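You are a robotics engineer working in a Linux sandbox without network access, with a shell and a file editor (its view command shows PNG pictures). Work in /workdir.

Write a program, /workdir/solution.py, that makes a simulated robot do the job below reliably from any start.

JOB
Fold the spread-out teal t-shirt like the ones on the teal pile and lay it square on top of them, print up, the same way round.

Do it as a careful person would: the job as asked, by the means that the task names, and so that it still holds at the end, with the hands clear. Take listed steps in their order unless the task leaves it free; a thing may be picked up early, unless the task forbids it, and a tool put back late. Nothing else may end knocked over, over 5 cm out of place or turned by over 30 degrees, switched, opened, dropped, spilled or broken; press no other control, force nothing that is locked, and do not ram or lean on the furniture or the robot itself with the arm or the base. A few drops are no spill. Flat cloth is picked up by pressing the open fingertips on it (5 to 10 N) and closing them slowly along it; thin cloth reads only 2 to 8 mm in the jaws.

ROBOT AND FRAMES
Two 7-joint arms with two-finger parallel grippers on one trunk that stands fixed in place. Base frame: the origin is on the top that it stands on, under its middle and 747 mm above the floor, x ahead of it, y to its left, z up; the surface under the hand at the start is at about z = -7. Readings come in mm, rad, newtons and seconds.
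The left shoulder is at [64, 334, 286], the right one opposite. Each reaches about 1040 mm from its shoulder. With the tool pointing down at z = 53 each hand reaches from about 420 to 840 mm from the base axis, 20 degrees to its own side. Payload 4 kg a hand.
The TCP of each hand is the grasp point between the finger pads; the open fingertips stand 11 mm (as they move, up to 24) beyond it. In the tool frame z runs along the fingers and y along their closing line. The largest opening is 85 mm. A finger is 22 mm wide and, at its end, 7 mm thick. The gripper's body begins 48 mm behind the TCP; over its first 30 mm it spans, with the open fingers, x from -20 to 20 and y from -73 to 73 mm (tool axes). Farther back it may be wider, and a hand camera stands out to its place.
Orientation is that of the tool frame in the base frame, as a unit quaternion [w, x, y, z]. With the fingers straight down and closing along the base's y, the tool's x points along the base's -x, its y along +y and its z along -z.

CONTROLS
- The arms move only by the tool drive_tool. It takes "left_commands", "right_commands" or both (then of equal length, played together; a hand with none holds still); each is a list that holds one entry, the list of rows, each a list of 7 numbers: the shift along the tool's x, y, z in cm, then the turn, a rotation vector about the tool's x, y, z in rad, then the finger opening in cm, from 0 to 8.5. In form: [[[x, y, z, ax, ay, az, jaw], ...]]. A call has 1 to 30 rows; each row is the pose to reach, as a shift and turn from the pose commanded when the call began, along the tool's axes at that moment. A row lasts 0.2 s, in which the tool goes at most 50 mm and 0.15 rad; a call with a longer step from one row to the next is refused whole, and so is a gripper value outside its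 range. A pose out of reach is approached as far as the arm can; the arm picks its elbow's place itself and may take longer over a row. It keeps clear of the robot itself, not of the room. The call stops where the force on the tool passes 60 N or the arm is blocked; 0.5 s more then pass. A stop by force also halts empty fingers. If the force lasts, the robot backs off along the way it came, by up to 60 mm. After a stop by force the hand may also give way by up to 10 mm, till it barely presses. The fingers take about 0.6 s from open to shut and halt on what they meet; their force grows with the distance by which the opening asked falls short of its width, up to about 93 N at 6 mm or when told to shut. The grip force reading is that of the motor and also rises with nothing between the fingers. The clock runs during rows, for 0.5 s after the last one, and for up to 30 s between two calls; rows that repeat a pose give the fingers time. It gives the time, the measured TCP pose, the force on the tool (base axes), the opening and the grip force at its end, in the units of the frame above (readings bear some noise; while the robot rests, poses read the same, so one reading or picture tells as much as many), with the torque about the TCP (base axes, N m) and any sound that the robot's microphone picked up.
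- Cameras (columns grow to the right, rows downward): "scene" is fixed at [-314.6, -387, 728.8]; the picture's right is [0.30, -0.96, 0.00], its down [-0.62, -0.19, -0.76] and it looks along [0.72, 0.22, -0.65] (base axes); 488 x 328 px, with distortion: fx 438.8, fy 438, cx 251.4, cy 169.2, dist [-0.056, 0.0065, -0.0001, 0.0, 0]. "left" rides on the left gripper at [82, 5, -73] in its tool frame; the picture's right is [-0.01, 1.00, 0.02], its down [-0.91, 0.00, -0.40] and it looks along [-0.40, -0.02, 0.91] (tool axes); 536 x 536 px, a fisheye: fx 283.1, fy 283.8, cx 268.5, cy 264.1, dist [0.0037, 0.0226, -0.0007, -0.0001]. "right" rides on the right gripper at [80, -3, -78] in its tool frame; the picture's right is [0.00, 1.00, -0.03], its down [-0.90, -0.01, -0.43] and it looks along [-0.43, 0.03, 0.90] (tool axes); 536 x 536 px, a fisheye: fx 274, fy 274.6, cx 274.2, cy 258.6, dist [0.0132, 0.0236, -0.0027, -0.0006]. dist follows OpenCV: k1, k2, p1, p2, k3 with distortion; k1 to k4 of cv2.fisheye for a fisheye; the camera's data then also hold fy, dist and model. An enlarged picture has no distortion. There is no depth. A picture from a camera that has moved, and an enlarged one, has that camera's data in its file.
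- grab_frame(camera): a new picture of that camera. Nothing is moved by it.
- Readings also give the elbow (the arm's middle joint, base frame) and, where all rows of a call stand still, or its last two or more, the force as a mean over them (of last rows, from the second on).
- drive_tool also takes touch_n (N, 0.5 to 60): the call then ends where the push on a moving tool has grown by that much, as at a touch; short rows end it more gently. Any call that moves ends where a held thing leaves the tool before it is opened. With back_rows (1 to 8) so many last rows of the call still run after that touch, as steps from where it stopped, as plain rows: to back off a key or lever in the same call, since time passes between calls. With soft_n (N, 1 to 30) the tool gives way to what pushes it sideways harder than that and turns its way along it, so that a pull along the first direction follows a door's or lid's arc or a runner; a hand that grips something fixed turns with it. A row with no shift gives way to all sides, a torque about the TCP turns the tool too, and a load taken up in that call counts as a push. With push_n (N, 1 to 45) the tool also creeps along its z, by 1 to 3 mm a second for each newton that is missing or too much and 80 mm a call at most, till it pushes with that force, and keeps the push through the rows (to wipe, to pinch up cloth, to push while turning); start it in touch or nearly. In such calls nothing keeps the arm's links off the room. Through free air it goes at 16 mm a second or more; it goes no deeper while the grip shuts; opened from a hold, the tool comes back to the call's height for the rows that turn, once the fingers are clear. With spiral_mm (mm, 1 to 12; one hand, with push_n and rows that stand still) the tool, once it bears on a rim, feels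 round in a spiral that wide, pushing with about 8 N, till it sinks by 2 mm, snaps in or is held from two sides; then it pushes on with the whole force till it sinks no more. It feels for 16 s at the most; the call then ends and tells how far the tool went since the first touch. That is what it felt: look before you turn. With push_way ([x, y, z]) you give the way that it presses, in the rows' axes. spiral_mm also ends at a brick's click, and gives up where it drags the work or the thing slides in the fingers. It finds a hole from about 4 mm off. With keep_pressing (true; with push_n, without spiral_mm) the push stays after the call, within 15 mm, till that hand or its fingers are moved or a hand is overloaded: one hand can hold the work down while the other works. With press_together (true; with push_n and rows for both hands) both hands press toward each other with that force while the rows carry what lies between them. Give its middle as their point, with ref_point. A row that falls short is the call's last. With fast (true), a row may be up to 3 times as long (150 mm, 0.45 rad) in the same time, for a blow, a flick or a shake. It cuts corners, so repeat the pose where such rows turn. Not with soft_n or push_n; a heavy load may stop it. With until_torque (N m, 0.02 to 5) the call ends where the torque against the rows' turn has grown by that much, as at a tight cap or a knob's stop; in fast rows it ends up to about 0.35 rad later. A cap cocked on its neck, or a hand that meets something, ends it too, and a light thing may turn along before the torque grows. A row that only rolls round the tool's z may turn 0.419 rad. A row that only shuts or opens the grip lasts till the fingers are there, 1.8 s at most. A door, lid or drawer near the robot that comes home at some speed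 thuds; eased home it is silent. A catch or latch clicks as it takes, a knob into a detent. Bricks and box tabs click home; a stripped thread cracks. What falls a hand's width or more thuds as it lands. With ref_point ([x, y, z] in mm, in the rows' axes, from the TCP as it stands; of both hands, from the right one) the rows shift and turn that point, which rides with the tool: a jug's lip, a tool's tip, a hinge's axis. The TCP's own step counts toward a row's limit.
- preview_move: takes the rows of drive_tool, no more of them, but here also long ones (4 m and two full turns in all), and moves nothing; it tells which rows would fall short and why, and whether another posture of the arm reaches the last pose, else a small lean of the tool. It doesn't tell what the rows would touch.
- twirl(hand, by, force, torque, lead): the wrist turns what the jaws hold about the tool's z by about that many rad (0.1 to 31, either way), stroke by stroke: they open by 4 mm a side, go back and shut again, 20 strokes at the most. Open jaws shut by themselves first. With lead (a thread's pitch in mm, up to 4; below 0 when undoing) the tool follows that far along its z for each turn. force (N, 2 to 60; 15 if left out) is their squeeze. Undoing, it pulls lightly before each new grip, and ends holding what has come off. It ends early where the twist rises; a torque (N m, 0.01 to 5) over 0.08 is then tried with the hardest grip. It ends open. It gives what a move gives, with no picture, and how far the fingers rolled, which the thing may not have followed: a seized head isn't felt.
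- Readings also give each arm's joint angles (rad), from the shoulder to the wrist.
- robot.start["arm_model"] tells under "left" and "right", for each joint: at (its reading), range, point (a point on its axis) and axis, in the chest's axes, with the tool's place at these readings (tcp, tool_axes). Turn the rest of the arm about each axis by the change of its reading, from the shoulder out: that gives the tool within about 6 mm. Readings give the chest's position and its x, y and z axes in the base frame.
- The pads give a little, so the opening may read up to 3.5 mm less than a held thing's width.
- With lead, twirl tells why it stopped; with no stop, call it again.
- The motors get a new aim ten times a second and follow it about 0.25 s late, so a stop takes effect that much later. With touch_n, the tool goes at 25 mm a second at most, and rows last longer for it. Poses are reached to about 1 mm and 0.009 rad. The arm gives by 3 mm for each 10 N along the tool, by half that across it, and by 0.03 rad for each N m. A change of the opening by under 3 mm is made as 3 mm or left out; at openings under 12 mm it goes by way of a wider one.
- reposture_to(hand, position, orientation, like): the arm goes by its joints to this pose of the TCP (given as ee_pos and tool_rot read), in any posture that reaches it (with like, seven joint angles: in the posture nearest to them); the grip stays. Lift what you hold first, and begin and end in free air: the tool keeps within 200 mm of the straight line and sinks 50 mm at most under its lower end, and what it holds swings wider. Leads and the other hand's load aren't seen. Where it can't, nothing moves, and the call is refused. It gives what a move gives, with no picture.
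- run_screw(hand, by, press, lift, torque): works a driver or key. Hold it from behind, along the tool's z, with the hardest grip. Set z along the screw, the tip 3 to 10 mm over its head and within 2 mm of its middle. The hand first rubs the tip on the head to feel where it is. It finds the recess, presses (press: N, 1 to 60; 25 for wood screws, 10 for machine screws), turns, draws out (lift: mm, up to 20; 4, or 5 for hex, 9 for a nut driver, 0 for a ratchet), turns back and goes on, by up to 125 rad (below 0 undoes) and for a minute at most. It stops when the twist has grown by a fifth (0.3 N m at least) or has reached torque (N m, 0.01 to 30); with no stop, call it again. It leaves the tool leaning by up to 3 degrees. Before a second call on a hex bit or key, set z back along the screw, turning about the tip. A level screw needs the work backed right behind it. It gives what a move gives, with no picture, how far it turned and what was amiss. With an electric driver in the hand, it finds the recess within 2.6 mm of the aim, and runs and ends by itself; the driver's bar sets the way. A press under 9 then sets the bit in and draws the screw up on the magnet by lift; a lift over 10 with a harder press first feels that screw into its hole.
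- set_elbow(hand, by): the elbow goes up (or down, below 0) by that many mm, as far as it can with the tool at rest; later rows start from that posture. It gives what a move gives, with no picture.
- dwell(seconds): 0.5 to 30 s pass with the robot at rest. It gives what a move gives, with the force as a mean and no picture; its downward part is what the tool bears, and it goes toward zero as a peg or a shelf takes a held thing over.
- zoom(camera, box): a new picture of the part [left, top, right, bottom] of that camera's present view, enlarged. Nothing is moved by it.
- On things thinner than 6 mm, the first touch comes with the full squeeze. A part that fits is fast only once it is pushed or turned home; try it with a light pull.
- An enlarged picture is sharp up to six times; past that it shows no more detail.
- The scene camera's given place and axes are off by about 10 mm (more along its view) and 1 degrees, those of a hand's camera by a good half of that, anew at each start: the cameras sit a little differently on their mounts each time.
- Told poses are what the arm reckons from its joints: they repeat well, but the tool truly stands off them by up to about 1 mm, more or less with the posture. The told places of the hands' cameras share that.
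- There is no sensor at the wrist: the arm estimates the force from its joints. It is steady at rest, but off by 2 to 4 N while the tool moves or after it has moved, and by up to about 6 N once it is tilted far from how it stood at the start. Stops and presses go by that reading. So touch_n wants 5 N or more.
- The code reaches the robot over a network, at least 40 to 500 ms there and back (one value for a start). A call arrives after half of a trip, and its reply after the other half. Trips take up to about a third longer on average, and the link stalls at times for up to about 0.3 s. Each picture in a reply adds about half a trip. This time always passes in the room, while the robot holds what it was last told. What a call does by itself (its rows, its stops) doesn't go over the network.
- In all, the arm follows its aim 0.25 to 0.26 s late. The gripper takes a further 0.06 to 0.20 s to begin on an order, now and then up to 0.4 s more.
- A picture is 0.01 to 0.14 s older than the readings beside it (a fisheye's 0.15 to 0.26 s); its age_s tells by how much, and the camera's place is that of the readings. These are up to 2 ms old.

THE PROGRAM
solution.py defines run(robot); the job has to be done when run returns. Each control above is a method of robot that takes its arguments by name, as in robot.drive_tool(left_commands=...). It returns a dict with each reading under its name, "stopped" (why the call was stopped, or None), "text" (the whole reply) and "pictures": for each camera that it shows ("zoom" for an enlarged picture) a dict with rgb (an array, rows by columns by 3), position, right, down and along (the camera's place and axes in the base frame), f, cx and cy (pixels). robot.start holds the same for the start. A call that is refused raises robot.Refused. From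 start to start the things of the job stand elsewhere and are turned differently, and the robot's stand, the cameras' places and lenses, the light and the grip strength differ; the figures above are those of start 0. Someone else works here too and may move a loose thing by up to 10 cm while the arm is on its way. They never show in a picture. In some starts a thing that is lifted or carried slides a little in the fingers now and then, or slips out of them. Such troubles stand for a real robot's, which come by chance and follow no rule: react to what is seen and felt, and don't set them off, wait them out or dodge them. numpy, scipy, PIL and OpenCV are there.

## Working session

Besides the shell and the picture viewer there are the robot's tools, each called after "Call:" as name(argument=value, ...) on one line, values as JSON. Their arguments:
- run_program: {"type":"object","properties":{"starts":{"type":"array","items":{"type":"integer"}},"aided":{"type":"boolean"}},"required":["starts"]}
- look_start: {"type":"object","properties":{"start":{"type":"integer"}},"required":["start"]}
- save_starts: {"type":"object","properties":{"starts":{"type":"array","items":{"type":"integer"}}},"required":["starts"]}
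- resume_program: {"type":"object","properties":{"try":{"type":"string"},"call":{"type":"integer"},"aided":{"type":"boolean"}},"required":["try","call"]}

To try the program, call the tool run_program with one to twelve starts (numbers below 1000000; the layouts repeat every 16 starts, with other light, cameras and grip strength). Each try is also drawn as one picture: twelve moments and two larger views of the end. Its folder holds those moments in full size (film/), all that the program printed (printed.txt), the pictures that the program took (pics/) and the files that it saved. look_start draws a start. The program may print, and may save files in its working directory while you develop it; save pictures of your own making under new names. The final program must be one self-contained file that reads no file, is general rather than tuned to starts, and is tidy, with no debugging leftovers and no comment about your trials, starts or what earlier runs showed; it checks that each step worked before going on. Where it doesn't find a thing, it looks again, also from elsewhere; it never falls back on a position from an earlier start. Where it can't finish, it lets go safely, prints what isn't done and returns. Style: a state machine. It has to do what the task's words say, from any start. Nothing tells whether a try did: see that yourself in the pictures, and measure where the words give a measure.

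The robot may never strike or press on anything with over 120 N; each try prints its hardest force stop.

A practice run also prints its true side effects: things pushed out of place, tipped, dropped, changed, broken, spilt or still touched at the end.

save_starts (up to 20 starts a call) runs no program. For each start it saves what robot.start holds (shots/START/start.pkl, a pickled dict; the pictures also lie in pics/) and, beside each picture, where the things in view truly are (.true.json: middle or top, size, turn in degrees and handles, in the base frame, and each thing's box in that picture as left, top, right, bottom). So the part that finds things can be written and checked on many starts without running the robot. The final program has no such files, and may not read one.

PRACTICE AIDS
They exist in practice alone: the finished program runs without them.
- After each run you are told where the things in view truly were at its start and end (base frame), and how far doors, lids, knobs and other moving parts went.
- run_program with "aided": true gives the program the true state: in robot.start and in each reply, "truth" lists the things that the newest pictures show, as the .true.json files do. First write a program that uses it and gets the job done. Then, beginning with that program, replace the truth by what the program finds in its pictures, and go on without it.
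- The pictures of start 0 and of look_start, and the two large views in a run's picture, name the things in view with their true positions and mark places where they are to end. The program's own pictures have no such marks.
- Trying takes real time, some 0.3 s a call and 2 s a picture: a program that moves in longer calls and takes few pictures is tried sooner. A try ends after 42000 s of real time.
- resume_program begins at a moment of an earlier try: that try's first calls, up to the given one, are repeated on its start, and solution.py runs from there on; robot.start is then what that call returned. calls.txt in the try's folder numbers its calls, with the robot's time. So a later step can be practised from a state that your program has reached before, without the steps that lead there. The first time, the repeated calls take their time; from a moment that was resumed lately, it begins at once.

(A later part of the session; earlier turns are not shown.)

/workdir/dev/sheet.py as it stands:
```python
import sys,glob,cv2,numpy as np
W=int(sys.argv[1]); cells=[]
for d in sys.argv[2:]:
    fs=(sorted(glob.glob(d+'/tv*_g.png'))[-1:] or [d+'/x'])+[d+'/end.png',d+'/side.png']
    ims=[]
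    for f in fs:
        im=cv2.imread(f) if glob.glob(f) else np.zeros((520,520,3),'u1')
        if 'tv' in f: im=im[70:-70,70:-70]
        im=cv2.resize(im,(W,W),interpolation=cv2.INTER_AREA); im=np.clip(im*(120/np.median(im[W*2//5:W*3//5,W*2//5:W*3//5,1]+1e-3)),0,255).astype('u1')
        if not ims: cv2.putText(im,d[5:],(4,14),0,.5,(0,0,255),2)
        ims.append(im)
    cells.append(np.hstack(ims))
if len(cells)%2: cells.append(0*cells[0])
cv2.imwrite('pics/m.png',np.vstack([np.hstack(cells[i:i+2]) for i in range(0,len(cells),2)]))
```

```bash
cd /workdir && cat src/b_vision.py
```

```text
# ---------------------------------------------------------------- seeing

def camera_frame(picture, error):
    """A camera's place and axes (as rows), corrected by a shift and a turn in its own axes."""
    axes = np.array([picture["right"], picture["down"], picture["along"]], float)
    return picture["position"] + error[:3] @ axes, Rotation.from_rotvec(error[3:]).as_matrix() @ axes


def pixels_of(picture, rays):
    """Columns and rows of rays given in camera axes, and which of them are in the picture."""
    off_axis = norm(rays[..., :2]) + 1e-9
    angle = np.arctan2(off_axis, rays[..., 2])
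    if picture["model"] == "fisheye":
        radius, terms = angle, picture["dist"]
    else:
        radius, terms = np.tan(np.minimum(angle, 1.0)), picture["dist"][:2]
    radius = radius * (1 + sum(k * radius ** (2 * n + 2) for n, k in enumerate(terms)))
    columns = picture["cx"] + picture["f"] * radius * rays[..., 0] / off_axis
    rows = picture["cy"] + picture["fy"] * radius * rays[..., 1] / off_axis
    height, width = picture["rgb"].shape[:2]
    seen = (angle < 1.02) & (columns > 1) & (columns < width - 2) & (rows > 1) & (rows < height - 2)
    return columns.astype(np.float32), rows.astype(np.float32), seen


def signed_distance(points, polygon):
    """Distance of points from a closed polygon, signed by the side of the nearest edge."""
    edges = np.roll(polygon, -1, axis=0) - polygon
    offsets = points[:, None] - polygon
    share = np.clip((offsets * edges).sum(2) / (edges ** 2).sum(1), 0, 1)
    offsets = offsets - share[..., None] * edges
    nearest = norm(offsets).argmin(1)
    offset, edge = offsets[np.arange(len(points)), nearest], edges[nearest]
    return norm(offset) * np.sign(edge[:, 0] * offset[:, 1] - edge[:, 1] * offset[:, 0])


@dataclass
class Patch:
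    """A connected piece of teal cloth."""
    outline: np.ndarray
    area: float
    whole: bool
    flame: Frame | None     # at the print's flame, heading for the collar

    @property
    def middle(self):
        return np.array(cv2.minEnclosingCircle(self.outline.astype(np.float32))[0])


class TopView:
    """A picture redrawn as a map of one level plane."""

    def __init__(self, picture, error, middle, height, radius=330.0, step=1.5):
        self.picture, self.height, self.step = picture, height, step
        ticks = np.arange(-radius, radius, step)
        self.xy = np.dstack(np.meshgrid(middle[0] + ticks, middle[1] + ticks))
        self.place, self.axes = camera_frame(picture, error)
        columns, rows, self.seen = pixels_of(picture, self.rays(self.xy))
        rgb = cv2.GaussianBlur(picture["rgb"].astype(np.float32), (0, 0), 0.8)
        self.rgb = cv2.remap(rgb, columns, rows, cv2.INTER_LINEAR)
        red, green, blue = cv2.split(self.rgb)
        cool = np.minimum(green, blue)
        tealness = (cool - red) / (cool + red + 12)
        self.teal = self.seen & (tealness > 0.12)
        self.warm = self.seen & (tealness < -0.06)
        self.yellow = self.warm & (green > 0.62 * red) & (green > 1.25 * blue)

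    def rays(self, xy):
        """Rays, in camera axes, to points of the plane."""
        return (xy - self.place[:2]) @ self.axes[:, :2].T + (self.height - self.place[2]) * self.axes[:, 2]

    def grown(self, mask, by):
        """A mask grown by a distance, or shrunk where that is negative."""
        size = 2 * round(abs(by) / self.step) + 1
        disc = cv2.getStructuringElement(cv2.MORPH_ELLIPSE, (size, size))
        return (cv2.dilate if by > 0 else cv2.erode)(mask.astype(np.uint8), disc) > 0

    def filled(self, outline):
        corners = np.round((outline - self.xy[0, 0]) / self.step).astype(np.int32)
        return cv2.fillPoly(np.zeros(self.teal.shape, np.uint8), [corners], 1) > 0

    def flames(self):
        """The printed candle flames: yellow spots amid teal, each above its warm-coloured candle."""
        count, labels, stats, _ = cv2.connectedComponentsWithStats(self.yellow.astype(np.uint8))
        found = []
        for label in range(1, count):
            if not 50 < stats[label, cv2.CC_STAT_AREA] * self.step ** 2 < 700:
                continue
            spot = labels == label
            middle = self.xy[spot].mean(0)
            distance = norm(self.xy - middle)
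            candle = self.warm & (distance > 18) & (distance < 42)
            ring = self.grown(spot, 8) & ~self.grown(spot, 4)
            if self.teal[ring].mean() < 0.6 or candle.sum() * self.step ** 2 < 250:
                continue
            flame = Frame(middle, bearing(middle - self.xy[candle].mean(0)))
            long, wide = flame.to_local(self.xy[spot]).std(0)
            if wide < min(long, 6.5):
                found.append(flame)
        return found

    def patches(self):
        """The pieces of teal cloth in view, largest first."""
        cloth = self.grown(self.grown(self.teal, -3), 4.5)
        rim = self.grown(np.pad(~self.seen[1:-1, 1:-1], 1, constant_values=True), 3)
        flames, found = self.flames(), []
        for contour in cv2.findContours(cloth.astype(np.uint8), cv2.RETR_EXTERNAL, cv2.CHAIN_APPROX_NONE)[0]:
            area = cv2.contourArea(contour) * self.step ** 2
            if area < 2500:
                continue
            columns, rows = contour[:, 0].T
            outline = self.xy[rows, columns]
            hull = cv2.convexHull(outline.astype(np.float32))
            own = [f for f in flames if cv2.pointPolygonTest(hull, tuple(f.origin), False) > 0]
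            found.append(Patch(outline, area, not rim[rows, columns].any(), own[0] if own else None))
        return sorted(found, key=lambda patch: -patch.area)

    def differs_from(self, outline):
        """Whether cloth shows outside this outline, or bare table inside it."""
        inside = self.filled(outline)
        outer = self.grown(inside, 32) & ~self.grown(inside, 16)
        inner = self.grown(inside, -14) & ~self.grown(inside, -30)
        steep = norm(self.xy - self.place[:2]) < 2.2 * (self.place[2] - self.height)
        bright = self.rgb[..., 0] > 1.5 * np.median(self.rgb[self.teal, 0]) if self.teal.any() else True
        wrong = steep & ((outer & self.teal) | (inner & self.warm & bright))
        return wrong.sum() * self.step ** 2 > 500


def calibrate(sightings, height):
    """The camera's mounting error and the cloth's height, from several views of the flat shirt."""
    rays = [view.rays(patch.outline[::6]) for view, patch in sightings]
    flame = sightings[0][1].flame
    spread = np.r_[[5.0] * 3, [0.008] * 3, 8.0, 200.0, 200.0, 1.0, 0.2, 0.2]

    def residuals(guess):
        values = guess * spread
        frame = Frame(flame.origin + values[7:9], flame.heading + values[9])
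        misses = [4 * guess]
        for (view, _), own in zip(sightings, rays):
            place, axes = camera_frame(view.picture, values[:6])
            ways = own @ axes
            points = place[:2] + ways[:, :2] * (height + values[6] - place[2]) / ways[:, 2:]
            misses.append(signed_distance(frame.to_local(points) / (1 + values[10:]) + [FLAME_S, 0], SHIRT))
        return np.concatenate(misses)

    fit = least_squares(residuals, np.zeros(len(spread)), loss="soft_l1", f_scale=3.0, max_nfev=25)
    values = fit.x * spread
    misfit = max(np.percentile(abs(fit.fun[len(spread):]), 75), abs(fit.x[:7]).max())
    return values[:6], height + values[6], 1 + values[10:], misfit


class Shirt:
    """How the shirt lies: its frame (at the middle of the hem) and how far it reaches to each side."""

    STATIONS = np.arange(20.0, 321.0, 20.0)

    def __init__(self, patch, scale):
        self.patch, self.scale = patch, scale
        self.stations = self.STATIONS * scale[0]
        self.frame = Frame(patch.flame.to_base([-FLAME_S * scale[0], 0]), patch.flame.heading)
        for _ in range(3):
            self.align()
        along, across = self.frame.to_local(patch.outline).T
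        self.collar = along.max()
        self.hem = np.median(along[(abs(across) < 50) & (along < along.min() + 60)])

    def align(self):
        """Fit the frame to the print, the collar, the hem and any side that lies open."""
        along, across = self.frame.to_local(self.patch.outline).T
        use = abs(across) < 52 * self.scale[1]
        for side in (1, -1):
            if self.lies_open(side):
                use |= side * across > 0
        hem = self.patch.outline[use & (along < along.min() + 25) & (abs(across) < 120)][::3]
        rest = self.patch.outline[use & (along > along.min() + 25)][::3]

        def residuals(guess):
            frame = Frame(guess[:2], guess[2])
            level = frame.to_local(hem)[:, 0]
            return np.r_[signed_distance(frame.to_local(rest), SHIRT * self.scale),
                         0.5 * (level - level.sum() / max(len(level), 1)),
                         np.full(15, frame.to_local(self.patch.flame.origin)[1])]

        fit = least_squares(residuals, np.r_[self.frame.origin, self.frame.heading],
                            x_scale=[1, 1, 0.005], loss="soft_l1", f_scale=3.0, max_nfev=15)
        self.frame = Frame(fit.x[:2], fit.x[2])

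    def reach(self, side):
        """The cloth's extent from the centre line at each station."""
        along, across = self.frame.to_local(self.patch.outline).T
        return np.array([(side * across[abs(along - s) < 5]).max(initial=0) for s in self.stations])

    def lies_open(self, side):
        reach = self.reach(side) / self.scale[1]
        return np.median(reach[:8]) > 110 and reach.max() > 185


@dataclass
class Pile:
    frame: Frame            # at its middle, heading for the collar
    size: np.ndarray        # length and width
    outline: np.ndarray     # in its own frame
    flame: np.ndarray       # in its own frame
    top: float


def measure_pile(patch, flame, top):
    """Square a frame to a pile's print and the two sides of its outline."""
    frame = Frame(patch.middle, flame.heading)
    along, across = frame.to_local(patch.outline).T
    sides = [(abs(along) < 0.6 * along.max()) & (k * across > 0) for k in (1, -1)]
    frame.heading += 0.4 * np.mean([np.polyfit(along[side], across[side], 1)[0] for side in sides])
    low, high = np.percentile(frame.to_local(patch.outline), [1, 99], axis=0)
    frame.origin = frame.to_base((low + high) / 2)
    return Pile(frame, high - low, frame.to_local(patch.outline), frame.to_local(flame.origin), top)


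def crossing(views, points):
    """The place nearest to the views' lines of sight through points of their planes."""
    across = []
    for view, point in zip(views, points):
        way = np.r_[point, view.height] - view.place
        across.append(np.eye(3) - np.outer(way, way) / (way @ way))
    return np.linalg.solve(sum(across), sum(a @ view.place for a, view in zip(across, views)))
```

Call:
run_program(starts=[0,1,2,3,4,5,6,9,10,11,12,14], aided=true)

```text
start 0: the program ran to its end; ended at 176 s after 82 calls; force stops 0; side effects: none; picture: runs/015_start0/film.png
truly, at the start (base frame, mm): teal t-shirt middle [250.0, -95.0, -4.0], its own corners (two of the hem, then the upper outer ends) [[103.0, 78.0, -5.0], [42.0, -184.0, -2.0], [288.0, -318.0, -4.0], [383.0, 89.0, -4.0]], the middle of its top edge [407.0, -131.0, -5.0], 100% lying open; folded teal t-shirt middle [221.0, -523.0, 23.0], turned -83.0 degrees; folded teal t-shirt middle [219.0, -533.0, 3.0], turned -85.0 degrees
truly, at the end (base frame, mm): teal t-shirt middle [211.0, -524.0, 46.0], its own corners (two of the hem, then the upper outer ends) [[279.0, -456.0, 39.0], [283.0, -567.0, 40.0], [248.0, -477.0, 48.0], [268.0, -541.0, 41.0]], the middle of its top edge [298.0, -515.0, 35.0], 28% lying open; folded teal t-shirt middle [221.0, -523.0, 23.0], turned -83.0 degrees; folded teal t-shirt middle [219.0, -533.0, 3.0], turned -85.0 degrees

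start 1: the program ran to its end; ended at 180 s after 80 calls; force stops 0; side effects: none; picture: runs/015_start1/film.png
truly, at the start (base frame, mm): teal t-shirt middle [274.0, -96.0, -5.0], its own corners (two of the hem, then the upper outer ends) [[58.0, -164.0, -6.0], [276.0, -322.0, -3.0], [495.0, -148.0, -5.0], [157.0, 98.0, -5.0]], the middle of its top edge [369.0, 34.0, -6.0], 100% lying open; folded teal t-shirt middle [384.0, -491.0, 22.0], turned -58.0 degrees; pigment bottle middle [497.0, -756.0, 44.0], turned -65.0 degrees; folded teal t-shirt middle [386.0, -501.0, 2.0], turned -61.0 degrees
truly, at the end (base frame, mm): teal t-shirt middle [387.0, -503.0, 44.0], its own corners (two of the hem, then the upper outer ends) [[430.0, -442.0, 40.0], [482.0, -556.0, 2.0], [452.0, -466.0, 33.0], [442.0, -496.0, 44.0]], the middle of its top edge [455.0, -449.0, 34.0], 31% lying open; folded teal t-shirt middle [384.0, -491.0, 22.0], turned -58.0 degrees; folded teal t-shirt middle [386.0, -501.0, 2.0], turned -61.0 degrees; pigment bottle middle [497.0, -756.0, 44.0], turned -65.0 degrees

start 2: the program ran to its end; ended at 175 s after 85 calls; force stops 0; side effects: none; picture: runs/015_start2/film.png
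truly, at the start (base frame, mm): teal t-shirt middle [253.0, -138.0, 2.0], its own corners (two of the hem, then the upper outer ends) [[100.0, 29.0, 2.0], [48.0, -235.0, 4.0], [298.0, -360.0, 2.0], [379.0, 50.0, 2.0]], the middle of its top edge [411.0, -170.0, 1.0], 100% lying open; folded teal t-shirt middle [204.0, -535.0, 30.0], turned -84.0 degrees; folded teal t-shirt middle [202.0, -545.0, 9.0], turned -86.0 degrees; large beaker middle [286.0, 265.0, 48.0], turned -61.0 degrees
truly, at the end (base frame, mm): teal t-shirt middle [193.0, -533.0, 55.0], its own corners (two of the hem, then the upper outer ends) [[257.0, -471.0, 46.0], [251.0, -591.0, 55.0], [215.0, -488.0, 56.0], [244.0, -556.0, 50.0]], the middle of its top edge [278.0, -510.0, 41.0], 28% lying open; folded teal t-shirt middle [204.0, -535.0, 30.0], turned -84.0 degrees; folded teal t-shirt middle [202.0, -545.0, 9.0], turned -86.0 degrees

start 3: the program ran to its end; ended at 181 s after 90 calls; force stops 0; side effects: none; picture: runs/015_start3/film.png
truly, at the start (base frame, mm): teal t-shirt middle [274.0, -64.0, -4.0], its own corners (two of the hem, then the upper outer ends) [[68.0, 30.0, -5.0], [125.0, -233.0, -2.0], [404.0, -249.0, -4.0], [316.0, 159.0, -4.0]], the middle of its top edge [431.0, -30.0, -5.0], 100% lying open; kitchen roll middle [569.0, -601.0, 108.0], turned -107.0 degrees; folded teal t-shirt middle [264.0, -435.0, 23.0], turned -79.0 degrees; folded teal t-shirt middle [263.0, -445.0, 3.0], turned -81.0 degrees
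truly, at the end (base frame, mm): teal t-shirt middle [259.0, -437.0, 49.0], its own corners (two of the hem, then the upper outer ends) [[326.0, -399.0, 39.0], [315.0, -452.0, 52.0], [306.0, -392.0, 50.0], [313.0, -464.0, 47.0]], the middle of its top edge [342.0, -416.0, 35.0], 27% lying open; folded teal t-shirt middle [264.0, -435.0, 23.0], turned -79.0 degrees; folded teal t-shirt middle [263.0, -445.0, 3.0], turned -81.0 degrees; kitchen roll middle [569.0, -601.0, 108.0], turned -107.0 degrees

start 4: the program ran to its end; ended at 145 s after 67 calls; force stops 0; side effects: none; picture: runs/015_start4/film.png
truly, at the start (base frame, mm): teal t-shirt middle [238.0, -142.0, 1.0], its own corners (two of the hem, then the upper outer ends) [[123.0, 52.0, 0.0], [18.0, -196.0, 3.0], [238.0, -369.0, 1.0], [400.0, 17.0, 1.0]], the middle of its top edge [387.0, -205.0, 0.0], 100% lying open; large beaker middle [371.0, -687.0, 47.0], turned 26.0 degrees; folded teal t-shirt middle [110.0, -519.0, 28.0], turned -98.0 degrees; folded teal t-shirt middle [105.0, -527.0, 8.0], turned -101.0 degrees
truly, at the end (base frame, mm): teal t-shirt middle [272.0, -69.0, 7.0], its own corners (two of the hem, then the upper outer ends) [[107.0, 6.0, 0.0], [105.0, -6.0, 0.0], [378.0, -65.0, 3.0], [348.0, -109.0, 12.0]], the middle of its top edge [416.0, -125.0, 0.0], 48% lying open; folded teal t-shirt middle [110.0, -519.0, 28.0], turned -98.0 degrees; folded teal t-shirt middle [105.0, -527.0, 8.0], turned -101.0 degrees
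FAILED Trouble("the arms can't reach this fold")

start 5: the program ran to its end; ended at 192 s after 92 calls; force stops 0; side effects: none; picture: runs/015_start5/film.png
truly, at the start (base frame, mm): teal t-shirt middle [245.0, -82.0, 2.0], its own corners (two of the hem, then the upper outer ends) [[30.0, -153.0, 1.0], [251.0, -308.0, 4.0], [466.0, -130.0, 3.0], [124.0, 110.0, 3.0]], the middle of its top edge [337.0, 50.0, 1.0], 100% lying open; folded teal t-shirt middle [417.0, -434.0, 30.0], turned -49.0 degrees; folded teal t-shirt middle [420.0, -443.0, 9.0], turned -51.0 degrees; spray bottle middle [696.0, -287.0, 134.0], turned 105.0 degrees; kitchen roll middle [758.0, -464.0, 114.0], turned 115.0 degrees
truly, at the end (base frame, mm): teal t-shirt middle [411.0, -446.0, 56.0], its own corners (two of the hem, then the upper outer ends) [[442.0, -409.0, 55.0], [467.0, -410.0, 47.0], [400.0, -406.0, 50.0], [464.0, -462.0, 56.0]], the middle of its top edge [480.0, -384.0, 41.0], 25% lying open; folded teal t-shirt middle [417.0, -434.0, 30.0], turned -49.0 degrees; folded teal t-shirt middle [420.0, -443.0, 9.0], turned -51.0 degrees; spray bottle middle [696.0, -287.0, 134.0], turned 105.0 degrees; kitchen roll middle [758.0, -464.0, 114.0], turned 115.0 degrees

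start 6: the program ran to its end; ended at 184 s after 88 calls; force stops 0; side effects: none; picture: runs/015_start6/film.png
truly, at the start (base frame, mm): teal t-shirt middle [274.0, -159.0, 0.0], its own corners (two of the hem, then the upper outer ends) [[60.0, -85.0, 0.0], [141.0, -342.0, 2.0], [421.0, -331.0, 1.0], [295.0, 67.0, 1.0]], the middle of its top edge [428.0, -110.0, 0.0], 100% lying open; spray bottle middle [591.0, -521.0, 133.0], turned -153.0 degrees; large beaker middle [518.0, -667.0, 47.0], turned 110.0 degrees; folded teal t-shirt middle [225.0, -512.0, 28.0], turned -83.0 degrees; folded teal t-shirt middle [223.0, -522.0, 8.0], turned -86.0 degrees
truly, at the end (base frame, mm): teal t-shirt middle [217.0, -515.0, 55.0], its own corners (two of the hem, then the upper outer ends) [[278.0, -484.0, 42.0], [279.0, -520.0, 49.0], [260.0, -475.0, 61.0], [276.0, -548.0, 53.0]], the middle of its top edge [299.0, -498.0, 40.0], 26% lying open; folded teal t-shirt middle [225.0, -512.0, 28.0], turned -83.0 degrees; folded teal t-shirt middle [223.0, -522.0, 8.0], turned -86.0 degrees; spray bottle middle [591.0, -521.0, 133.0], turned -153.0 degrees

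start 9: the program ran to its end; ended at 183 s after 76 calls; force stops 0; side effects: none; picture: runs/015_start9/film.png
truly, at the start (base frame, mm): teal t-shirt middle [230.0, -115.0, -6.0], its own corners (two of the hem, then the upper outer ends) [[8.0, -158.0, -6.0], [206.0, -340.0, -4.0], [443.0, -191.0, -5.0], [135.0, 91.0, -5.0]], the middle of its top edge [339.0, 4.0, -6.0], 100% lying open; folded teal t-shirt middle [335.0, -471.0, 22.0], turned -54.0 degrees; folded teal t-shirt middle [337.0, -480.0, 2.0], turned -57.0 degrees; kitchen roll middle [652.0, -316.0, 107.0], turned 41.0 degrees
truly, at the end (base frame, mm): teal t-shirt middle [330.0, -474.0, 46.0], its own corners (two of the hem, then the upper outer ends) [[366.0, -419.0, 38.0], [413.0, -481.0, 42.0], [342.0, -410.0, 53.0], [384.0, -451.0, 39.0]], the middle of its top edge [403.0, -428.0, 34.0], 29% lying open; folded teal t-shirt middle [335.0, -471.0, 22.0], turned -54.0 degrees; folded teal t-shirt middle [337.0, -480.0, 2.0], turned -57.0 degrees; kitchen roll middle [652.0, -316.0, 107.0], turned 41.0 degrees

start 10: the program ran to its end; ended at 205 s after 83 calls; force stops 0; side effects: none; picture: runs/015_start10/film.png
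truly, at the start (base frame, mm): teal t-shirt middle [294.0, 199.0, -3.0], its own corners (two of the hem, then the upper outer ends) [[156.0, 378.0, -3.0], [83.0, 119.0, -1.0], [322.0, -26.0, -2.0], [435.0, 376.0, -2.0]], the middle of its top edge [449.0, 155.0, -3.0], 100% lying open; folded teal t-shirt middle [100.0, -168.0, 25.0], turned -102.0 degrees; folded teal t-shirt middle [95.0, -176.0, 5.0], turned -105.0 degrees
truly, at the end (base frame, mm): teal t-shirt middle [281.0, 161.0, 3.0], its own corners (two of the hem, then the upper outer ends) [[110.0, 217.0, -3.0], [108.0, 204.0, -3.0], [386.0, 198.0, -3.0], [354.0, 107.0, 0.0]], the middle of its top edge [430.0, 114.0, -3.0], 47% lying open; folded teal t-shirt middle [100.0, -168.0, 25.0], turned -102.0 degrees; folded teal t-shirt middle [95.0, -176.0, 5.0], turned -105.0 degrees
FAILED Trouble("the arms can't reach this fold")

start 11: the program ran to its end; ended at 176 s after 83 calls; force stops 0; side effects: none; picture: runs/015_start11/film.png
truly, at the start (base frame, mm): teal t-shirt middle [279.0, -6.0, 2.0], its own corners (two of the hem, then the upper outer ends) [[79.0, 100.0, 2.0], [120.0, -166.0, 4.0], [398.0, -199.0, 3.0], [334.0, 214.0, 3.0]], the middle of its top edge [439.0, 19.0, 2.0], 100% lying open; folded teal t-shirt middle [266.0, -409.0, 30.0], turned -75.0 degrees; folded teal t-shirt middle [266.0, -418.0, 10.0], turned -77.0 degrees; spray bottle middle [567.0, -590.0, 135.0], turned 94.0 degrees
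truly, at the end (base frame, mm): teal t-shirt middle [258.0, -412.0, 54.0], its own corners (two of the hem, then the upper outer ends) [[320.0, -353.0, 46.0], [324.0, -434.0, 46.0], [304.0, -366.0, 54.0], [306.0, -441.0, 59.0]], the middle of its top edge [339.0, -380.0, 42.0], 27% lying open; folded teal t-shirt middle [266.0, -409.0, 30.0], turned -75.0 degrees; folded teal t-shirt middle [266.0, -418.0, 10.0], turned -77.0 degrees

start 12: the program ran to its end; ended at 172 s after 86 calls; force stops 0; side effects: none; picture: runs/015_start12/film.png
truly, at the start (base frame, mm): teal t-shirt middle [276.0, -145.0, -4.0], its own corners (two of the hem, then the upper outer ends) [[64.0, -224.0, -4.0], [289.0, -371.0, -2.0], [499.0, -187.0, -3.0], [149.0, 42.0, -3.0]], the middle of its top edge [364.0, -11.0, -4.0], 100% lying open; folded teal t-shirt middle [414.0, -492.0, 24.0], turned -55.0 degrees; folded teal t-shirt middle [417.0, -501.0, 4.0], turned -57.0 degrees; spray bottle middle [728.0, -321.0, 129.0], turned 85.0 degrees
truly, at the end (base frame, mm): teal t-shirt middle [412.0, -498.0, 48.0], its own corners (two of the hem, then the upper outer ends) [[441.0, -429.0, 41.0], [516.0, -524.0, 40.0], [445.0, -447.0, 41.0], [472.0, -467.0, 40.0]], the middle of its top edge [484.0, -449.0, 37.0], 30% lying open; folded teal t-shirt middle [414.0, -492.0, 24.0], turned -55.0 degrees; folded teal t-shirt middle [417.0, -501.0, 4.0], turned -57.0 degrees; spray bottle middle [728.0, -321.0, 129.0], turned 85.0 degrees

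start 14: the program ran to its end; ended at 175 s after 81 calls; force stops 0; side effects: none; picture: runs/015_start14/film.png
truly, at the start (base frame, mm): teal t-shirt middle [225.0, -115.0, -6.0], its own corners (two of the hem, then the upper outer ends) [[5.0, -169.0, -7.0], [212.0, -341.0, -4.0], [441.0, -181.0, -6.0], [120.0, 86.0, -6.0]], the middle of its top edge [327.0, 9.0, -7.0], 100% lying open; folded teal t-shirt middle [390.0, -467.0, 21.0], turned -56.0 degrees; folded teal t-shirt middle [393.0, -476.0, 1.0], turned -59.0 degrees
truly, at the end (base frame, mm): teal t-shirt middle [382.0, -472.0, 46.0], its own corners (two of the hem, then the upper outer ends) [[427.0, -405.0, 39.0], [454.0, -488.0, 42.0], [409.0, -429.0, 47.0], [434.0, -481.0, 44.0]], the middle of its top edge [453.0, -414.0, 33.0], 29% lying open; folded teal t-shirt middle [390.0, -467.0, 21.0], turned -56.0 degrees; folded teal t-shirt middle [393.0, -476.0, 1.0], turned -59.0 degrees
```

```bash
cd /workdir && python3 dev/sheet.py 260 runs/015_start{0,1,2,3,5,6,9,11,12,14}; grep -E "PLAN|PREVIEW" runs/015_start4/log.txt | cut -c1-420; echo; grep -E "PLAN|PREVIEW" runs/015_start10/log.txt | cut -c1-420
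```

```text
PLAN (-1, 0, 0) 0 0.6 [[376.04, -134.19, -0.53, -0.4, -0.01, -0.0], [115.17, -27.62, -0.53, -0.4, 0.0, -0.0]] [[-0.03, 0.14], [0.0, 0.15]]
PREVIEW every row is in reach
PLAN (1, 0, 0) 0 0.0 [[111.98, -45.62, -0.96, -0.38, 0.0, 0.0], [369.24, -153.42, -0.96, -0.38, 0.0, 0.0]] [[-0.0, -0.2], [-0.0, -0.2]]
PREVIEW every row is in reach
PLAN (0, 0) 0 4.6 [[279.38, -16.62, -0.96, -1.97, -0.38, 0.0], [238.26, -115.25, -0.96, -1.97, 0.09, 0.0]] [[-0.41, 0.54], [0.08, -0.0]]
PREVIEW left hand would fall short: row 10, 11, 12, 13 (row 10: the arm would meet the robot's body; short by 5.0 mm and 0.017 rad; no clear posture reaches the last pose from here)
PLAN (0, 0) 1 11.5 [[279.38, -16.62, -0.96, -1.97, -0.44, 0.0], [238.26, -115.25, -0.96, -1.97, 0.09, 0.0]] [[-0.34, 0.59], [0.09, 0.0]]
PREVIEW left hand would fall short: row 11, 12, 13 (row 11: the arm would meet the robot's body; short by 26.0 mm and 0.14 rad; no clear posture reaches the last pose from here)
PLAN (0, 0) 2 20.2 [[279.38, -16.62, -0.96, -1.97, -0.5, 0.0], [238.26, -115.25, -0.96, -1.97, 0.1, 0.0]] [[-0.35, 0.66], [0.1, -0.0]]
PREVIEW left hand would fall short: row 11, 12, 13 (row 11: the arm would meet the robot's body; short by 6.0 mm and 0.017 rad; no clear posture reaches the last pose from here)
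PLAN (0, 3.141592653589793) 0 41.6 [[279.38, -16.62, -0.96, -1.97, -0.24, 0.0], [238.26, -115.25, -0.96, 1.18, -0.05, 0.0]] [[-0.34, 0.61], [-0.02, -0.21]]

PLAN (1, 0, 0) 0 4.2 [[126.38, 183.54, -4.86, -0.27, 0.37, -0.0], [392.71, 104.26, -4.86, -0.27, 0.0, 0.0]] [[0.21, -0.22], [-0.0, -0.2]]
PREVIEW every row is in reach
PLAN (-1, 0, 3.141592653589793) 0 5.5 [[407.13, 165.84, -4.32, -0.29, -0.02, 0.0], [141.82, 239.32, -4.32, 2.85, -0.35, 0.0]] [[-0.02, 0.2], [-0.41, 0.05]]
PREVIEW every row is in reach
PLAN (3.141592653589793, 3.141592653589793) 0 9.2 [[281.31, 210.79, -4.32, 1.29, 0.48, 0.0], [253.48, 115.6, -4.32, 1.29, -0.05, 0.0]] [[0.53, -0.5], [0.05, 0.42]]
PREVIEW right hand would fall short: row 10, 11, 12, 13 (row 10: joint 4 at its end (1 is at the shoulder); short by 96.0 mm and 0.803 rad; another posture of the arm reaches the last pose)
PLAN (3.141592653589793, 3.141592653589793) 1 15.4 [[281.31, 210.79, -4.32, 1.29, 0.47, 0.0], [253.48, 115.6, -4.32, 1.29, -0.15, 0.0]] [[0.42, -0.63], [0.02, 0.43]]
PREVIEW right hand would fall short: row 10, 11, 12, 13 (row 10: joint 4 at its end (1 is at the shoulder); short by 104.0 mm and 0.96 rad; another posture of the arm reaches the last pose)
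PLAN (3.141592653589793, 3.141592653589793) 2 24.1 [[281.31, 210.79, -4.32, 1.29, 0.47, 0.0], [253.48, 115.6, -4.32, 1.29, -0.22, 0.0]] [[0.32, -0.73], [-0.02, 0.44]]
PREVIEW right hand would fall short: row 10, 11, 12, 13 (row 10: joint 4 at its end (1 is at the shoulder); short by 104.0 mm and 0.977 rad; another posture of the arm reaches the last pose)
PLAN (3.141592653589793, 0) 0 31.2 [[281.31, 210.79, -4.32, 1.29, 0.33, -0.0], [253.48, 115.6, -4.32, -1.86, -0.17, 0.0]] [[0.42, -0.49], [-0.32, -0.07]]
PREVIEW right hand would fall short: row 10, 13 (row 10: joint 4, 7 at its end (1 is at the shoulder); short by 32.0 mm and 0.175 rad; another posture of the arm reaches the last pose)
PLAN (0, 0) 0 31.5 [[281.31, 210.79, -4.32, -1.86, -0.54, 0.0], [253.48, 115.6, -4.32, -1.86, -0.05, 0.0]] [[-0.53, 0.5], [-0.31, -0.08]]
PREVIEW right hand would fall short: row 10, 11, 12, 13 (row 10: the arm would meet the robot's body; short by 89.0 mm and 0.698 rad; another posture of the arm reaches the last pose)
PLAN (3.141592653589793, 0) 1 31.7 [[281.31, 210.79, -4.32, 1.29, 0.33, -0.0], [253.48, 115.6, -4.32, -1.86, -0.13, 0.0]] [[0.32, -0.59], [-0.34, -0.01]]
PREVIEW right hand would fall short: row 10, 11, 12, 13 (row 10: joint 4 at its end (1 is at the shoulder); short by 72.0 mm and 0.628 rad; another posture of the arm reaches the last pose)
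PLAN (3.141592653589793, 0) 2 30.7 [[281.31, 210.79, -4.32, 1.29, 0.24, -0.01], [253.48, 115.6, -4.32, -1.86, -0.01, 0.0]] [[0.19, -0.63], [-0.07, -0.41]]
PREVIEW right hand would fall short: row 10, 11, 12, 13, 14 (row 10: joint 4 at its end (1 is at the shoulder); short by 18.0 mm and 0.192 rad; another posture of the arm reaches the last pose)
```

View /workdir/pics/m.png

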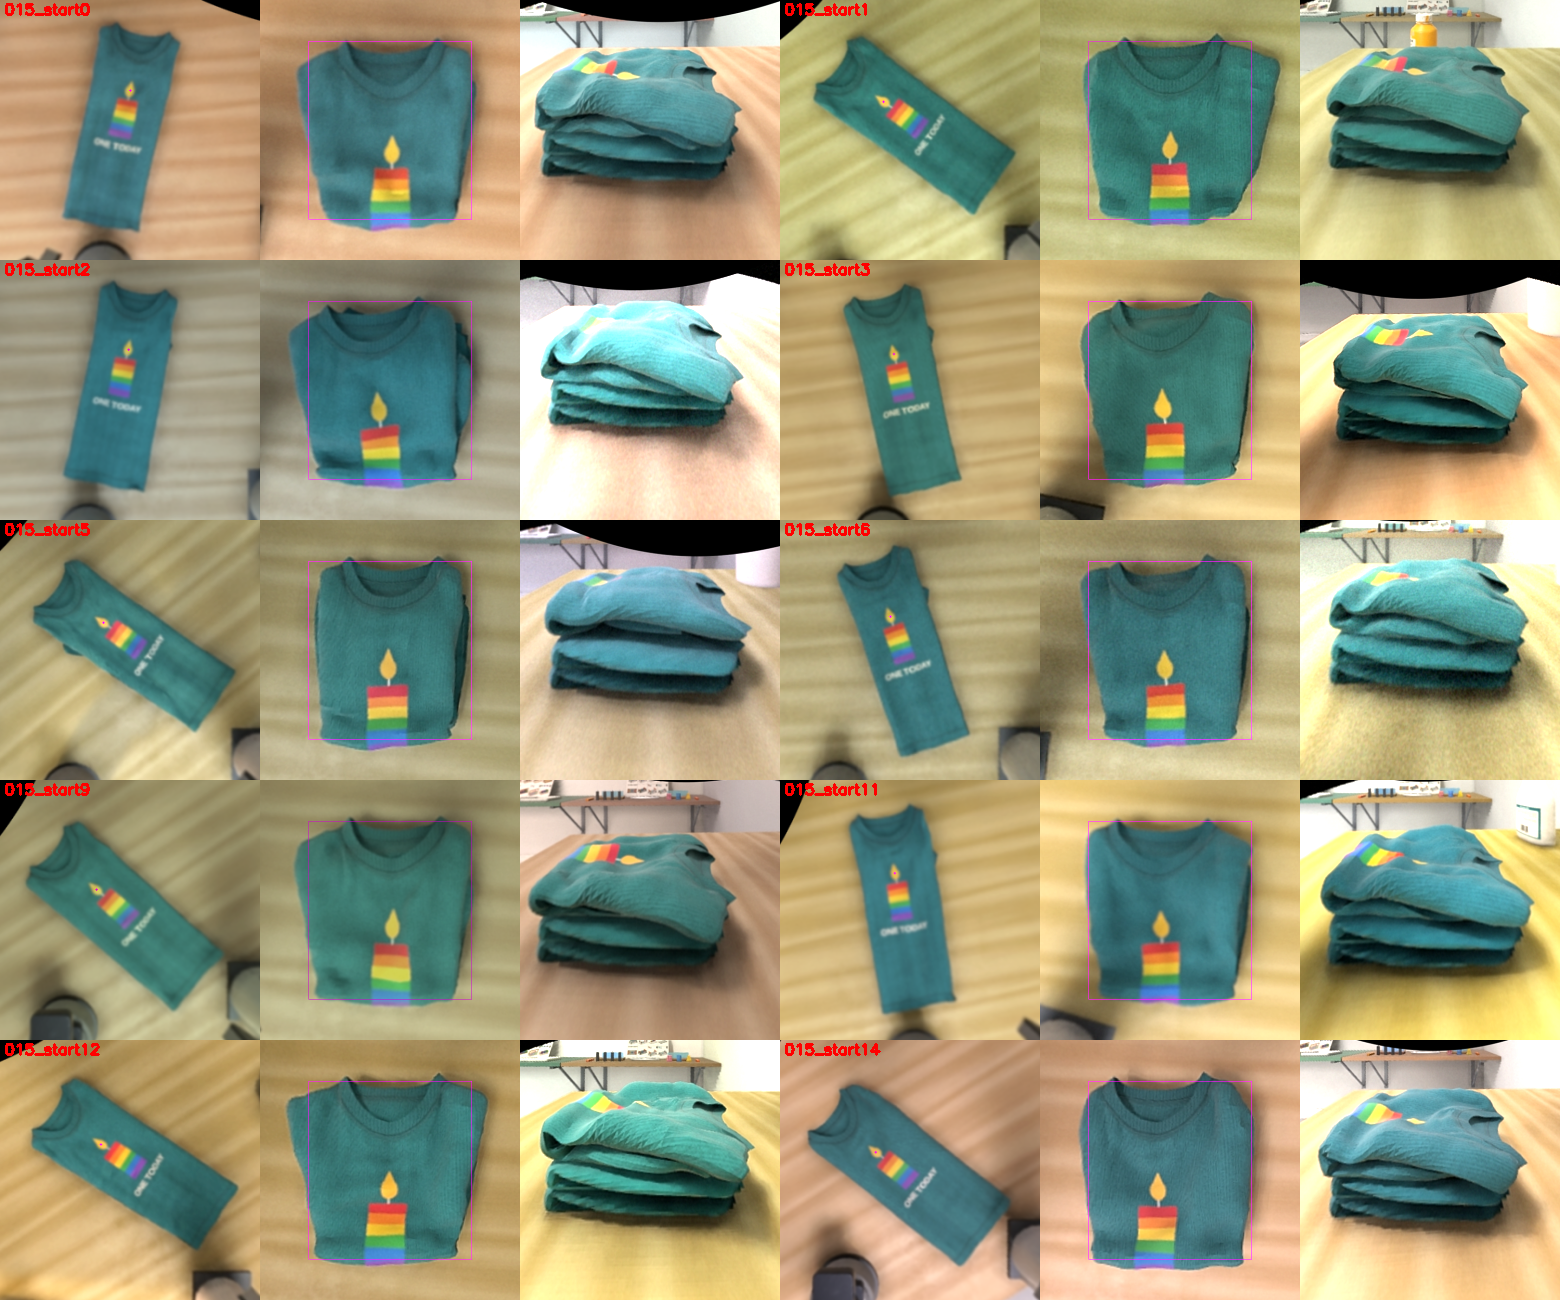

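```bash
cd /workdir && for s in 0 1 2 3 5 6 9 11 12 14; do echo "--- $s $(grep PARAM runs/015_start$s/log.txt | cut -c60-)"; grep -A2 "^SHIRT" runs/015_start$s/log.txt | tail -2; grep TRUTH runs/015_start$s/log.txt | tail -7 | head -5 | cut -c1-200; done
```

```text
--- 0 'inset': 14, 'jaw': 36.0, 'rel': 20, 'squeeze': 0, 'twist': 0}
    1 [70. 71. 71. 71. 71. 71. 70. 69. 69. 68. 68. 68. 68. 69. 69. 69.]
    -1 [61. 60. 60. 60. 60. 61. 61. 62. 63. 63. 64. 65. 67. 66. 65. 66.]
   TRUTH [[90.0, 16.0, -5.0], [86.0, -5.0, -5.0], [356.0, -22.0, -2.0], [339.0, -115.0, -6.0]] [415.0, -71.0, -5.0] 17.0 [264.0, -37.0, 1.0] 0.48
   TRUTH [[91.0, 16.0, -5.0], [86.0, -6.0, -5.0], [355.0, -22.0, -2.0], [339.0, -115.0, -6.0]] [414.0, -71.0, -5.0] 16.0 [264.0, -37.0, 0.0] 0.48
   TRUTH [[246.0, 17.0, 42.0], [224.0, -76.0, 46.0], [265.0, 2.0, 97.0], [236.0, -59.0, 79.0]] [271.0, -45.0, 49.0] 219.0 [249.0, -35.0, 133.0] 0.12
   TRUTH [[302.0, -466.0, 55.0], [310.0, -563.0, 61.0], [320.0, -472.0, 111.0], [313.0, -537.0, 93.0]] [340.0, -513.0, 64.0] 234.0 [319.0, -512.0, 147.0] 0.12
   TRUTH [[279.0, -456.0, 39.0], [283.0, -567.0, 40.0], [248.0, -477.0, 48.0], [268.0, -541.0, 41.0]] [298.0, -515.0, 35.0] 69.0 [211.0, -524.0, 46.0] 0.28
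--- 1 'inset': 14, 'jaw': 36.0, 'rel': 20, 'squeeze': 0, 'twist': 0}
    1 [65. 64. 64. 66. 66. 65. 66. 65. 65. 66. 67. 68. 69. 70. 70. 70.]
    -1 [64. 64. 64. 64. 64. 65. 65. 65. 65. 65. 66. 66. 66. 67. 68. 69.]
   TRUTH [[191.0, -255.0, -6.0], [196.0, -259.0, -6.0], [301.0, -3.0, -6.0], [384.0, -66.0, -3.0]] [392.0, 11.0, -6.0] 19.0 [298.0, -112.0, 1.0] 0.48
   TRUTH [[190.0, -254.0, -6.0], [197.0, -259.0, -6.0], [299.0, -5.0, -6.0], [383.0, -67.0, -3.0]] [390.0, 10.0, -6.0] 19.0 [298.0, -113.0, 0.0] 0.47
   TRUTH [[269.0, -126.0, 37.0], [341.0, -188.0, 39.0], [297.0, -132.0, 51.0], [324.0, -133.0, 83.0]] [308.0, -107.0, 45.0] 214.0 [298.0, -128.0, 125.0] 0.14
   TRUTH [[450.0, -431.0, 52.0], [491.0, -521.0, 56.0], [468.0, -452.0, 66.0], [493.0, -461.0, 98.0]] [488.0, -430.0, 60.0] 229.0 [474.0, -446.0, 140.0] 0.14
   TRUTH [[430.0, -442.0, 40.0], [482.0, -556.0, 2.0], [452.0, -466.0, 33.0], [442.0, -496.0, 44.0]] [455.0, -449.0, 34.0] 67.0 [387.0, -503.0, 44.0] 0.31
--- 2 'inset': 14, 'jaw': 36.0, 'rel': 20, 'squeeze': 0, 'twist': 0.15}
    1 [74. 72. 71. 70. 70. 69. 68. 68. 66. 65. 65. 64. 64. 65. 65. 66.]
    -1 [71. 71. 71. 70. 71. 71. 71. 72. 72. 72. 71. 72. 73. 71. 69. 70.]
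   TRUTH [[96.0, -18.0, 1.0], [88.0, -51.0, 1.0], [352.0, -51.0, 4.0], [342.0, -144.0, 1.0]] [425.0, -89.0, 1.0] 24.0 [271.0, -65.0, 8.0] 0.49
   TRUTH [[98.0, -18.0, 1.0], [89.0, -51.0, 1.0], [351.0, -51.0, 4.0], [341.0, -144.0, 1.0]] [424.0, -88.0, 1.0] 23.0 [270.0, -65.0, 7.0] 0.49
   TRUTH [[253.0, -11.0, 46.0], [220.0, -106.0, 57.0], [270.0, -27.0, 116.0], [248.0, -85.0, 86.0]] [293.0, -69.0, 60.0] 228.0 [259.0, -60.0, 141.0] 0.14
   TRUTH [[279.0, -474.0, 59.0], [280.0, -578.0, 71.0], [300.0, -486.0, 127.0], [299.0, -548.0, 99.0]] [337.0, -518.0, 73.0] 241.0 [301.0, -521.0, 155.0] 0.14
   TRUTH [[257.0, -471.0, 46.0], [251.0, -591.0, 55.0], [215.0, -488.0, 56.0], [244.0, -556.0, 50.0]] [278.0, -510.0, 41.0] 78.0 [193.0, -533.0, 55.0] 0.28
--- 3 'inset': 14, 'jaw': 36.0, 'rel': 20, 'squeeze': 0, 'twist': 0.15}
    1 [64. 64. 64. 64. 64. 64. 64. 63. 63. 62. 62. 61. 61. 62. 63. 66.]
    -1 [61. 61. 61. 61. 61. 62. 62. 63. 63. 65. 66. 66. 71. 72. 68. 69.]
   TRUTH [[91.0, -71.0, -5.0], [92.0, -76.0, -5.0], [344.0, 19.0, -2.0], [369.0, -82.0, -4.0]] [419.0, 2.0, -5.0] 19.0 [268.0, -35.0, 1.0] 0.46
   TRUTH [[91.0, -71.0, -5.0], [94.0, -77.0, -5.0], [342.0, 17.0, -2.0], [368.0, -83.0, -4.0]] [416.0, 2.0, -5.0] 17.0 [267.0, -36.0, 1.0] 0.46
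   TRUTH [[226.0, -19.0, 44.0], [239.0, -60.0, 51.0], [253.0, 0.0, 93.0], [258.0, -74.0, 82.0]] [279.0, -22.0, 52.0] 224.0 [255.0, -37.0, 134.0] 0.13
   TRUTH [[339.0, -395.0, 59.0], [346.0, -440.0, 64.0], [361.0, -379.0, 108.0], [365.0, -452.0, 96.0]] [386.0, -400.0, 67.0] 239.0 [363.0, -416.0, 149.0] 0.13
   TRUTH [[326.0, -399.0, 39.0], [315.0, -452.0, 52.0], [306.0, -392.0, 50.0], [313.0, -464.0, 47.0]] [342.0, -416.0, 35.0] 68.0 [259.0, -437.0, 49.0] 0.27
--- 5 'inset': 14, 'jaw': 36.0, 'rel': 20, 'squeeze': 0, 'twist': 0.3}
    1 [64. 63. 64. 64. 65. 65. 65. 66. 66. 66. 66. 66. 76. 76. 68. 67.]
    -1 [61. 61. 61. 60. 60. 60. 61. 61. 62. 61. 61. 61. 61. 62. 64. 65.]
   TRUTH [[166.0, -246.0, 5.0], [170.0, -249.0, 1.0], [258.0, 14.0, 1.0], [351.0, -52.0, 4.0]] [359.0, 27.0, 1.0] 22.0 [267.0, -99.0, 7.0] 0.46
   TRUTH [[166.0, -244.0, 5.0], [170.0, -247.0, 1.0], [256.0, 12.0, 1.0], [350.0, -52.0, 4.0]] [356.0, 26.0, 1.0] 21.0 [266.0, -99.0, 6.0] 0.46
   TRUTH [[253.0, -137.0, 66.0], [266.0, -120.0, 64.0], [228.0, -104.0, 95.0], [305.0, -129.0, 126.0]] [281.0, -88.0, 59.0] 227.0 [265.0, -109.0, 145.0] 0.11
   TRUTH [[470.0, -393.0, 81.0], [490.0, -379.0, 78.0], [459.0, -353.0, 110.0], [529.0, -396.0, 140.0]] [510.0, -348.0, 74.0] 243.0 [494.0, -368.0, 160.0] 0.12
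   TRUTH [[442.0, -409.0, 55.0], [467.0, -410.0, 47.0], [400.0, -406.0, 50.0], [464.0, -462.0, 56.0]] [480.0, -384.0, 41.0] 78.0 [411.0, -446.0, 56.0] 0.25
--- 6 'inset': 14, 'jaw': 36.0, 'rel': 20, 'squeeze': 10, 'twist': 0}
    1 [62. 62. 61. 62. 62. 62. 62. 61. 61. 61. 60. 60. 60. 62. 63. 65.]
    -1 [63. 64. 64. 63. 64. 65. 65. 67. 68. 68. 68. 68. 76. 73. 68. 70.]
   TRUTH [[88.0, -169.0, 0.0], [91.0, -171.0, 0.0], [337.0, -63.0, 3.0], [362.0, -148.0, -1.0]] [405.0, -60.0, 0.0] 24.0 [260.0, -113.0, 7.0] 0.46
   TRUTH [[88.0, -169.0, 0.0], [92.0, -171.0, -1.0], [336.0, -64.0, 3.0], [361.0, -149.0, -1.0]] [404.0, -61.0, 0.0] 23.0 [260.0, -115.0, 6.0] 0.46
   TRUTH [[212.0, -101.0, 45.0], [227.0, -132.0, 58.0], [239.0, -87.0, 104.0], [246.0, -155.0, 86.0]] [273.0, -99.0, 54.0] 223.0 [244.0, -117.0, 138.0] 0.14
   TRUTH [[302.0, -478.0, 59.0], [307.0, -511.0, 71.0], [327.0, -469.0, 119.0], [319.0, -537.0, 100.0]] [359.0, -486.0, 71.0] 239.0 [324.0, -500.0, 153.0] 0.14
   TRUTH [[278.0, -484.0, 42.0], [279.0, -520.0, 49.0], [260.0, -475.0, 61.0], [276.0, -548.0, 53.0]] [299.0, -498.0, 40.0] 80.0 [217.0, -515.0, 55.0] 0.26
--- 9 'inset': 14, 'jaw': 36.0, 'rel': 20, 'squeeze': 10, 'twist': 0}
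    1 [70. 69. 70. 72. 72. 71. 71. 72. 72. 71. 72. 72. 72. 73. 73. 73.]
    -1 [61. 61. 63. 62. 62. 63. 63. 65. 66. 66. 66. 67. 68. 70. 68. 66.]
   TRUTH [[74.0, -216.0, -6.0], [95.0, -234.0, -7.0], [225.0, 10.0, -2.0], [296.0, -59.0, -7.0]] [306.0, 25.0, -6.0] 15.0 [202.0, -91.0, 0.0] 0.5
   TRUTH [[74.0, -215.0, -6.0], [95.0, -233.0, -7.0], [222.0, 9.0, -2.0], [295.0, -59.0, -6.0]] [303.0, 25.0, -6.0] 13.0 [201.0, -91.0, -1.0] 0.5
   TRUTH [[160.0, -102.0, 50.0], [214.0, -148.0, 42.0], [162.0, -71.0, 92.0], [195.0, -117.0, 73.0]] [221.0, -83.0, 47.0] 215.0 [193.0, -100.0, 131.0] 0.14
   TRUTH [[386.0, -408.0, 64.0], [427.0, -464.0, 57.0], [395.0, -379.0, 103.0], [422.0, -427.0, 87.0]] [449.0, -404.0, 62.0] 230.0 [418.0, -413.0, 145.0] 0.13
   TRUTH [[366.0, -419.0, 38.0], [413.0, -481.0, 42.0], [342.0, -410.0, 53.0], [384.0, -451.0, 39.0]] [403.0, -428.0, 34.0] 65.0 [330.0, -474.0, 46.0] 0.29
--- 11  'inset': 8, 'jaw': 44.0, 'rel': 20, 'squeeze': 0, 'twist': 0}
    1 [63. 63. 63. 63. 63. 63. 63. 63. 63. 62. 60. 60. 60. 61. 63. 64.]
    -1 [62. 63. 65. 65. 65. 66. 67. 68. 69. 70. 70. 70. 75. 73. 72. 71.]
   TRUTH [[96.0, -1.0, 2.0], [102.0, -20.0, 2.0], [356.0, 77.0, 5.0], [371.0, -32.0, 2.0]] [428.0, 51.0, 2.0] 23.0 [276.0, 20.0, 7.0] 0.46
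   TRUTH [[96.0, 0.0, 2.0], [103.0, -21.0, 2.0], [356.0, 77.0, 5.0], [369.0, -32.0, 2.0]] [427.0, 51.0, 2.0] 23.0 [276.0, 20.0, 7.0] 0.46
   TRUTH [[243.0, 49.0, 42.0], [255.0, -21.0, 59.0], [266.0, 52.0, 89.0], [264.0, -25.0, 95.0]] [283.0, 30.0, 52.0] 224.0 [262.0, 19.0, 137.0] 0.11
   TRUTH [[335.0, -352.0, 56.0], [354.0, -422.0, 74.0], [360.0, -349.0, 104.0], [364.0, -425.0, 110.0]] [379.0, -369.0, 67.0] 239.0 [357.0, -382.0, 152.0] 0.11
   TRUTH [[320.0, -353.0, 46.0], [324.0, -434.0, 46.0], [304.0, -366.0, 54.0], [306.0, -441.0, 59.0]] [339.0, -380.0, 42.0] 79.0 [258.0, -412.0, 54.0] 0.27
--- 12  'inset': 8, 'jaw': 36.0, 'rel': 20, 'squeeze': 0, 'twist': 0}
    1 [57. 58. 59. 60. 61. 63. 64. 63. 64. 66. 66. 67. 68. 69. 69. 68.]
    -1 [72. 71. 72. 72. 72. 72. 72. 72. 71. 71. 71. 71. 71. 72. 72. 72.]
   TRUTH [[210.0, -316.0, -4.0], [219.0, -321.0, -4.0], [313.0, -61.0, -5.0], [370.0, -109.0, -1.0]] [396.0, -37.0, -4.0] 20.0 [311.0, -168.0, 3.0] 0.5
   TRUTH [[209.0, -316.0, -4.0], [220.0, -321.0, -4.0], [313.0, -62.0, -5.0], [370.0, -109.0, -1.0]] [394.0, -38.0, -4.0] 19.0 [311.0, -168.0, 2.0] 0.49
   TRUTH [[271.0, -180.0, 47.0], [346.0, -237.0, 40.0], [282.0, -177.0, 75.0], [314.0, -185.0, 72.0]] [325.0, -152.0, 46.0] 216.0 [305.0, -180.0, 129.0] 0.15
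   TRUTH [[466.0, -424.0, 62.0], [520.0, -507.0, 55.0], [477.0, -427.0, 89.0], [504.0, -445.0, 85.0]] [524.0, -421.0, 60.0] 230.0 [497.0, -437.0, 143.0] 0.16
   TRUTH [[441.0, -429.0, 41.0], [516.0, -524.0, 40.0], [445.0, -447.0, 41.0], [472.0, -467.0, 40.0]] [484.0, -449.0, 37.0] 71.0 [412.0, -498.0, 48.0] 0.3
--- 14  'inset': 14, 'jaw': 44.0, 'rel': 20, 'squeeze': 0, 'twist': 0}
    1 [63. 62. 63. 63. 63. 63. 63. 63. 62. 62. 62. 62. 62. 63. 63. 64.]
    -1 [79. 81. 80. 80. 79. 79. 79. 79. 79. 79. 81. 81. 82. 82. 80. 78.]
   TRUTH [[85.0, -232.0, -7.0], [118.0, -258.0, -7.0], [235.0, -2.0, -2.0], [301.0, -69.0, -7.0]] [298.0, 29.0, -7.0] 18.0 [205.0, -98.0, 0.0] 0.52
   TRUTH [[85.0, -231.0, -7.0], [119.0, -257.0, -7.0], [234.0, -4.0, -2.0], [301.0, -70.0, -7.0]] [297.0, 25.0, -7.0] 22.0 [206.0, -100.0, -1.0] 0.52
   TRUTH [[167.0, -100.0, 38.0], [219.0, -155.0, 50.0], [188.0, -84.0, 89.0], [214.0, -140.0, 88.0]] [210.0, -77.0, 44.0] 214.0 [197.0, -109.0, 130.0] 0.15
   TRUTH [[447.0, -392.0, 52.0], [480.0, -461.0, 63.0], [471.0, -386.0, 103.0], [481.0, -446.0, 102.0]] [496.0, -385.0, 59.0] 228.0 [472.0, -412.0, 144.0] 0.15
   TRUTH [[427.0, -405.0, 39.0], [454.0, -488.0, 42.0], [409.0, -429.0, 47.0], [434.0, -481.0, 44.0]] [453.0, -414.0, 33.0] 67.0 [382.0, -472.0, 46.0] 0.29
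```

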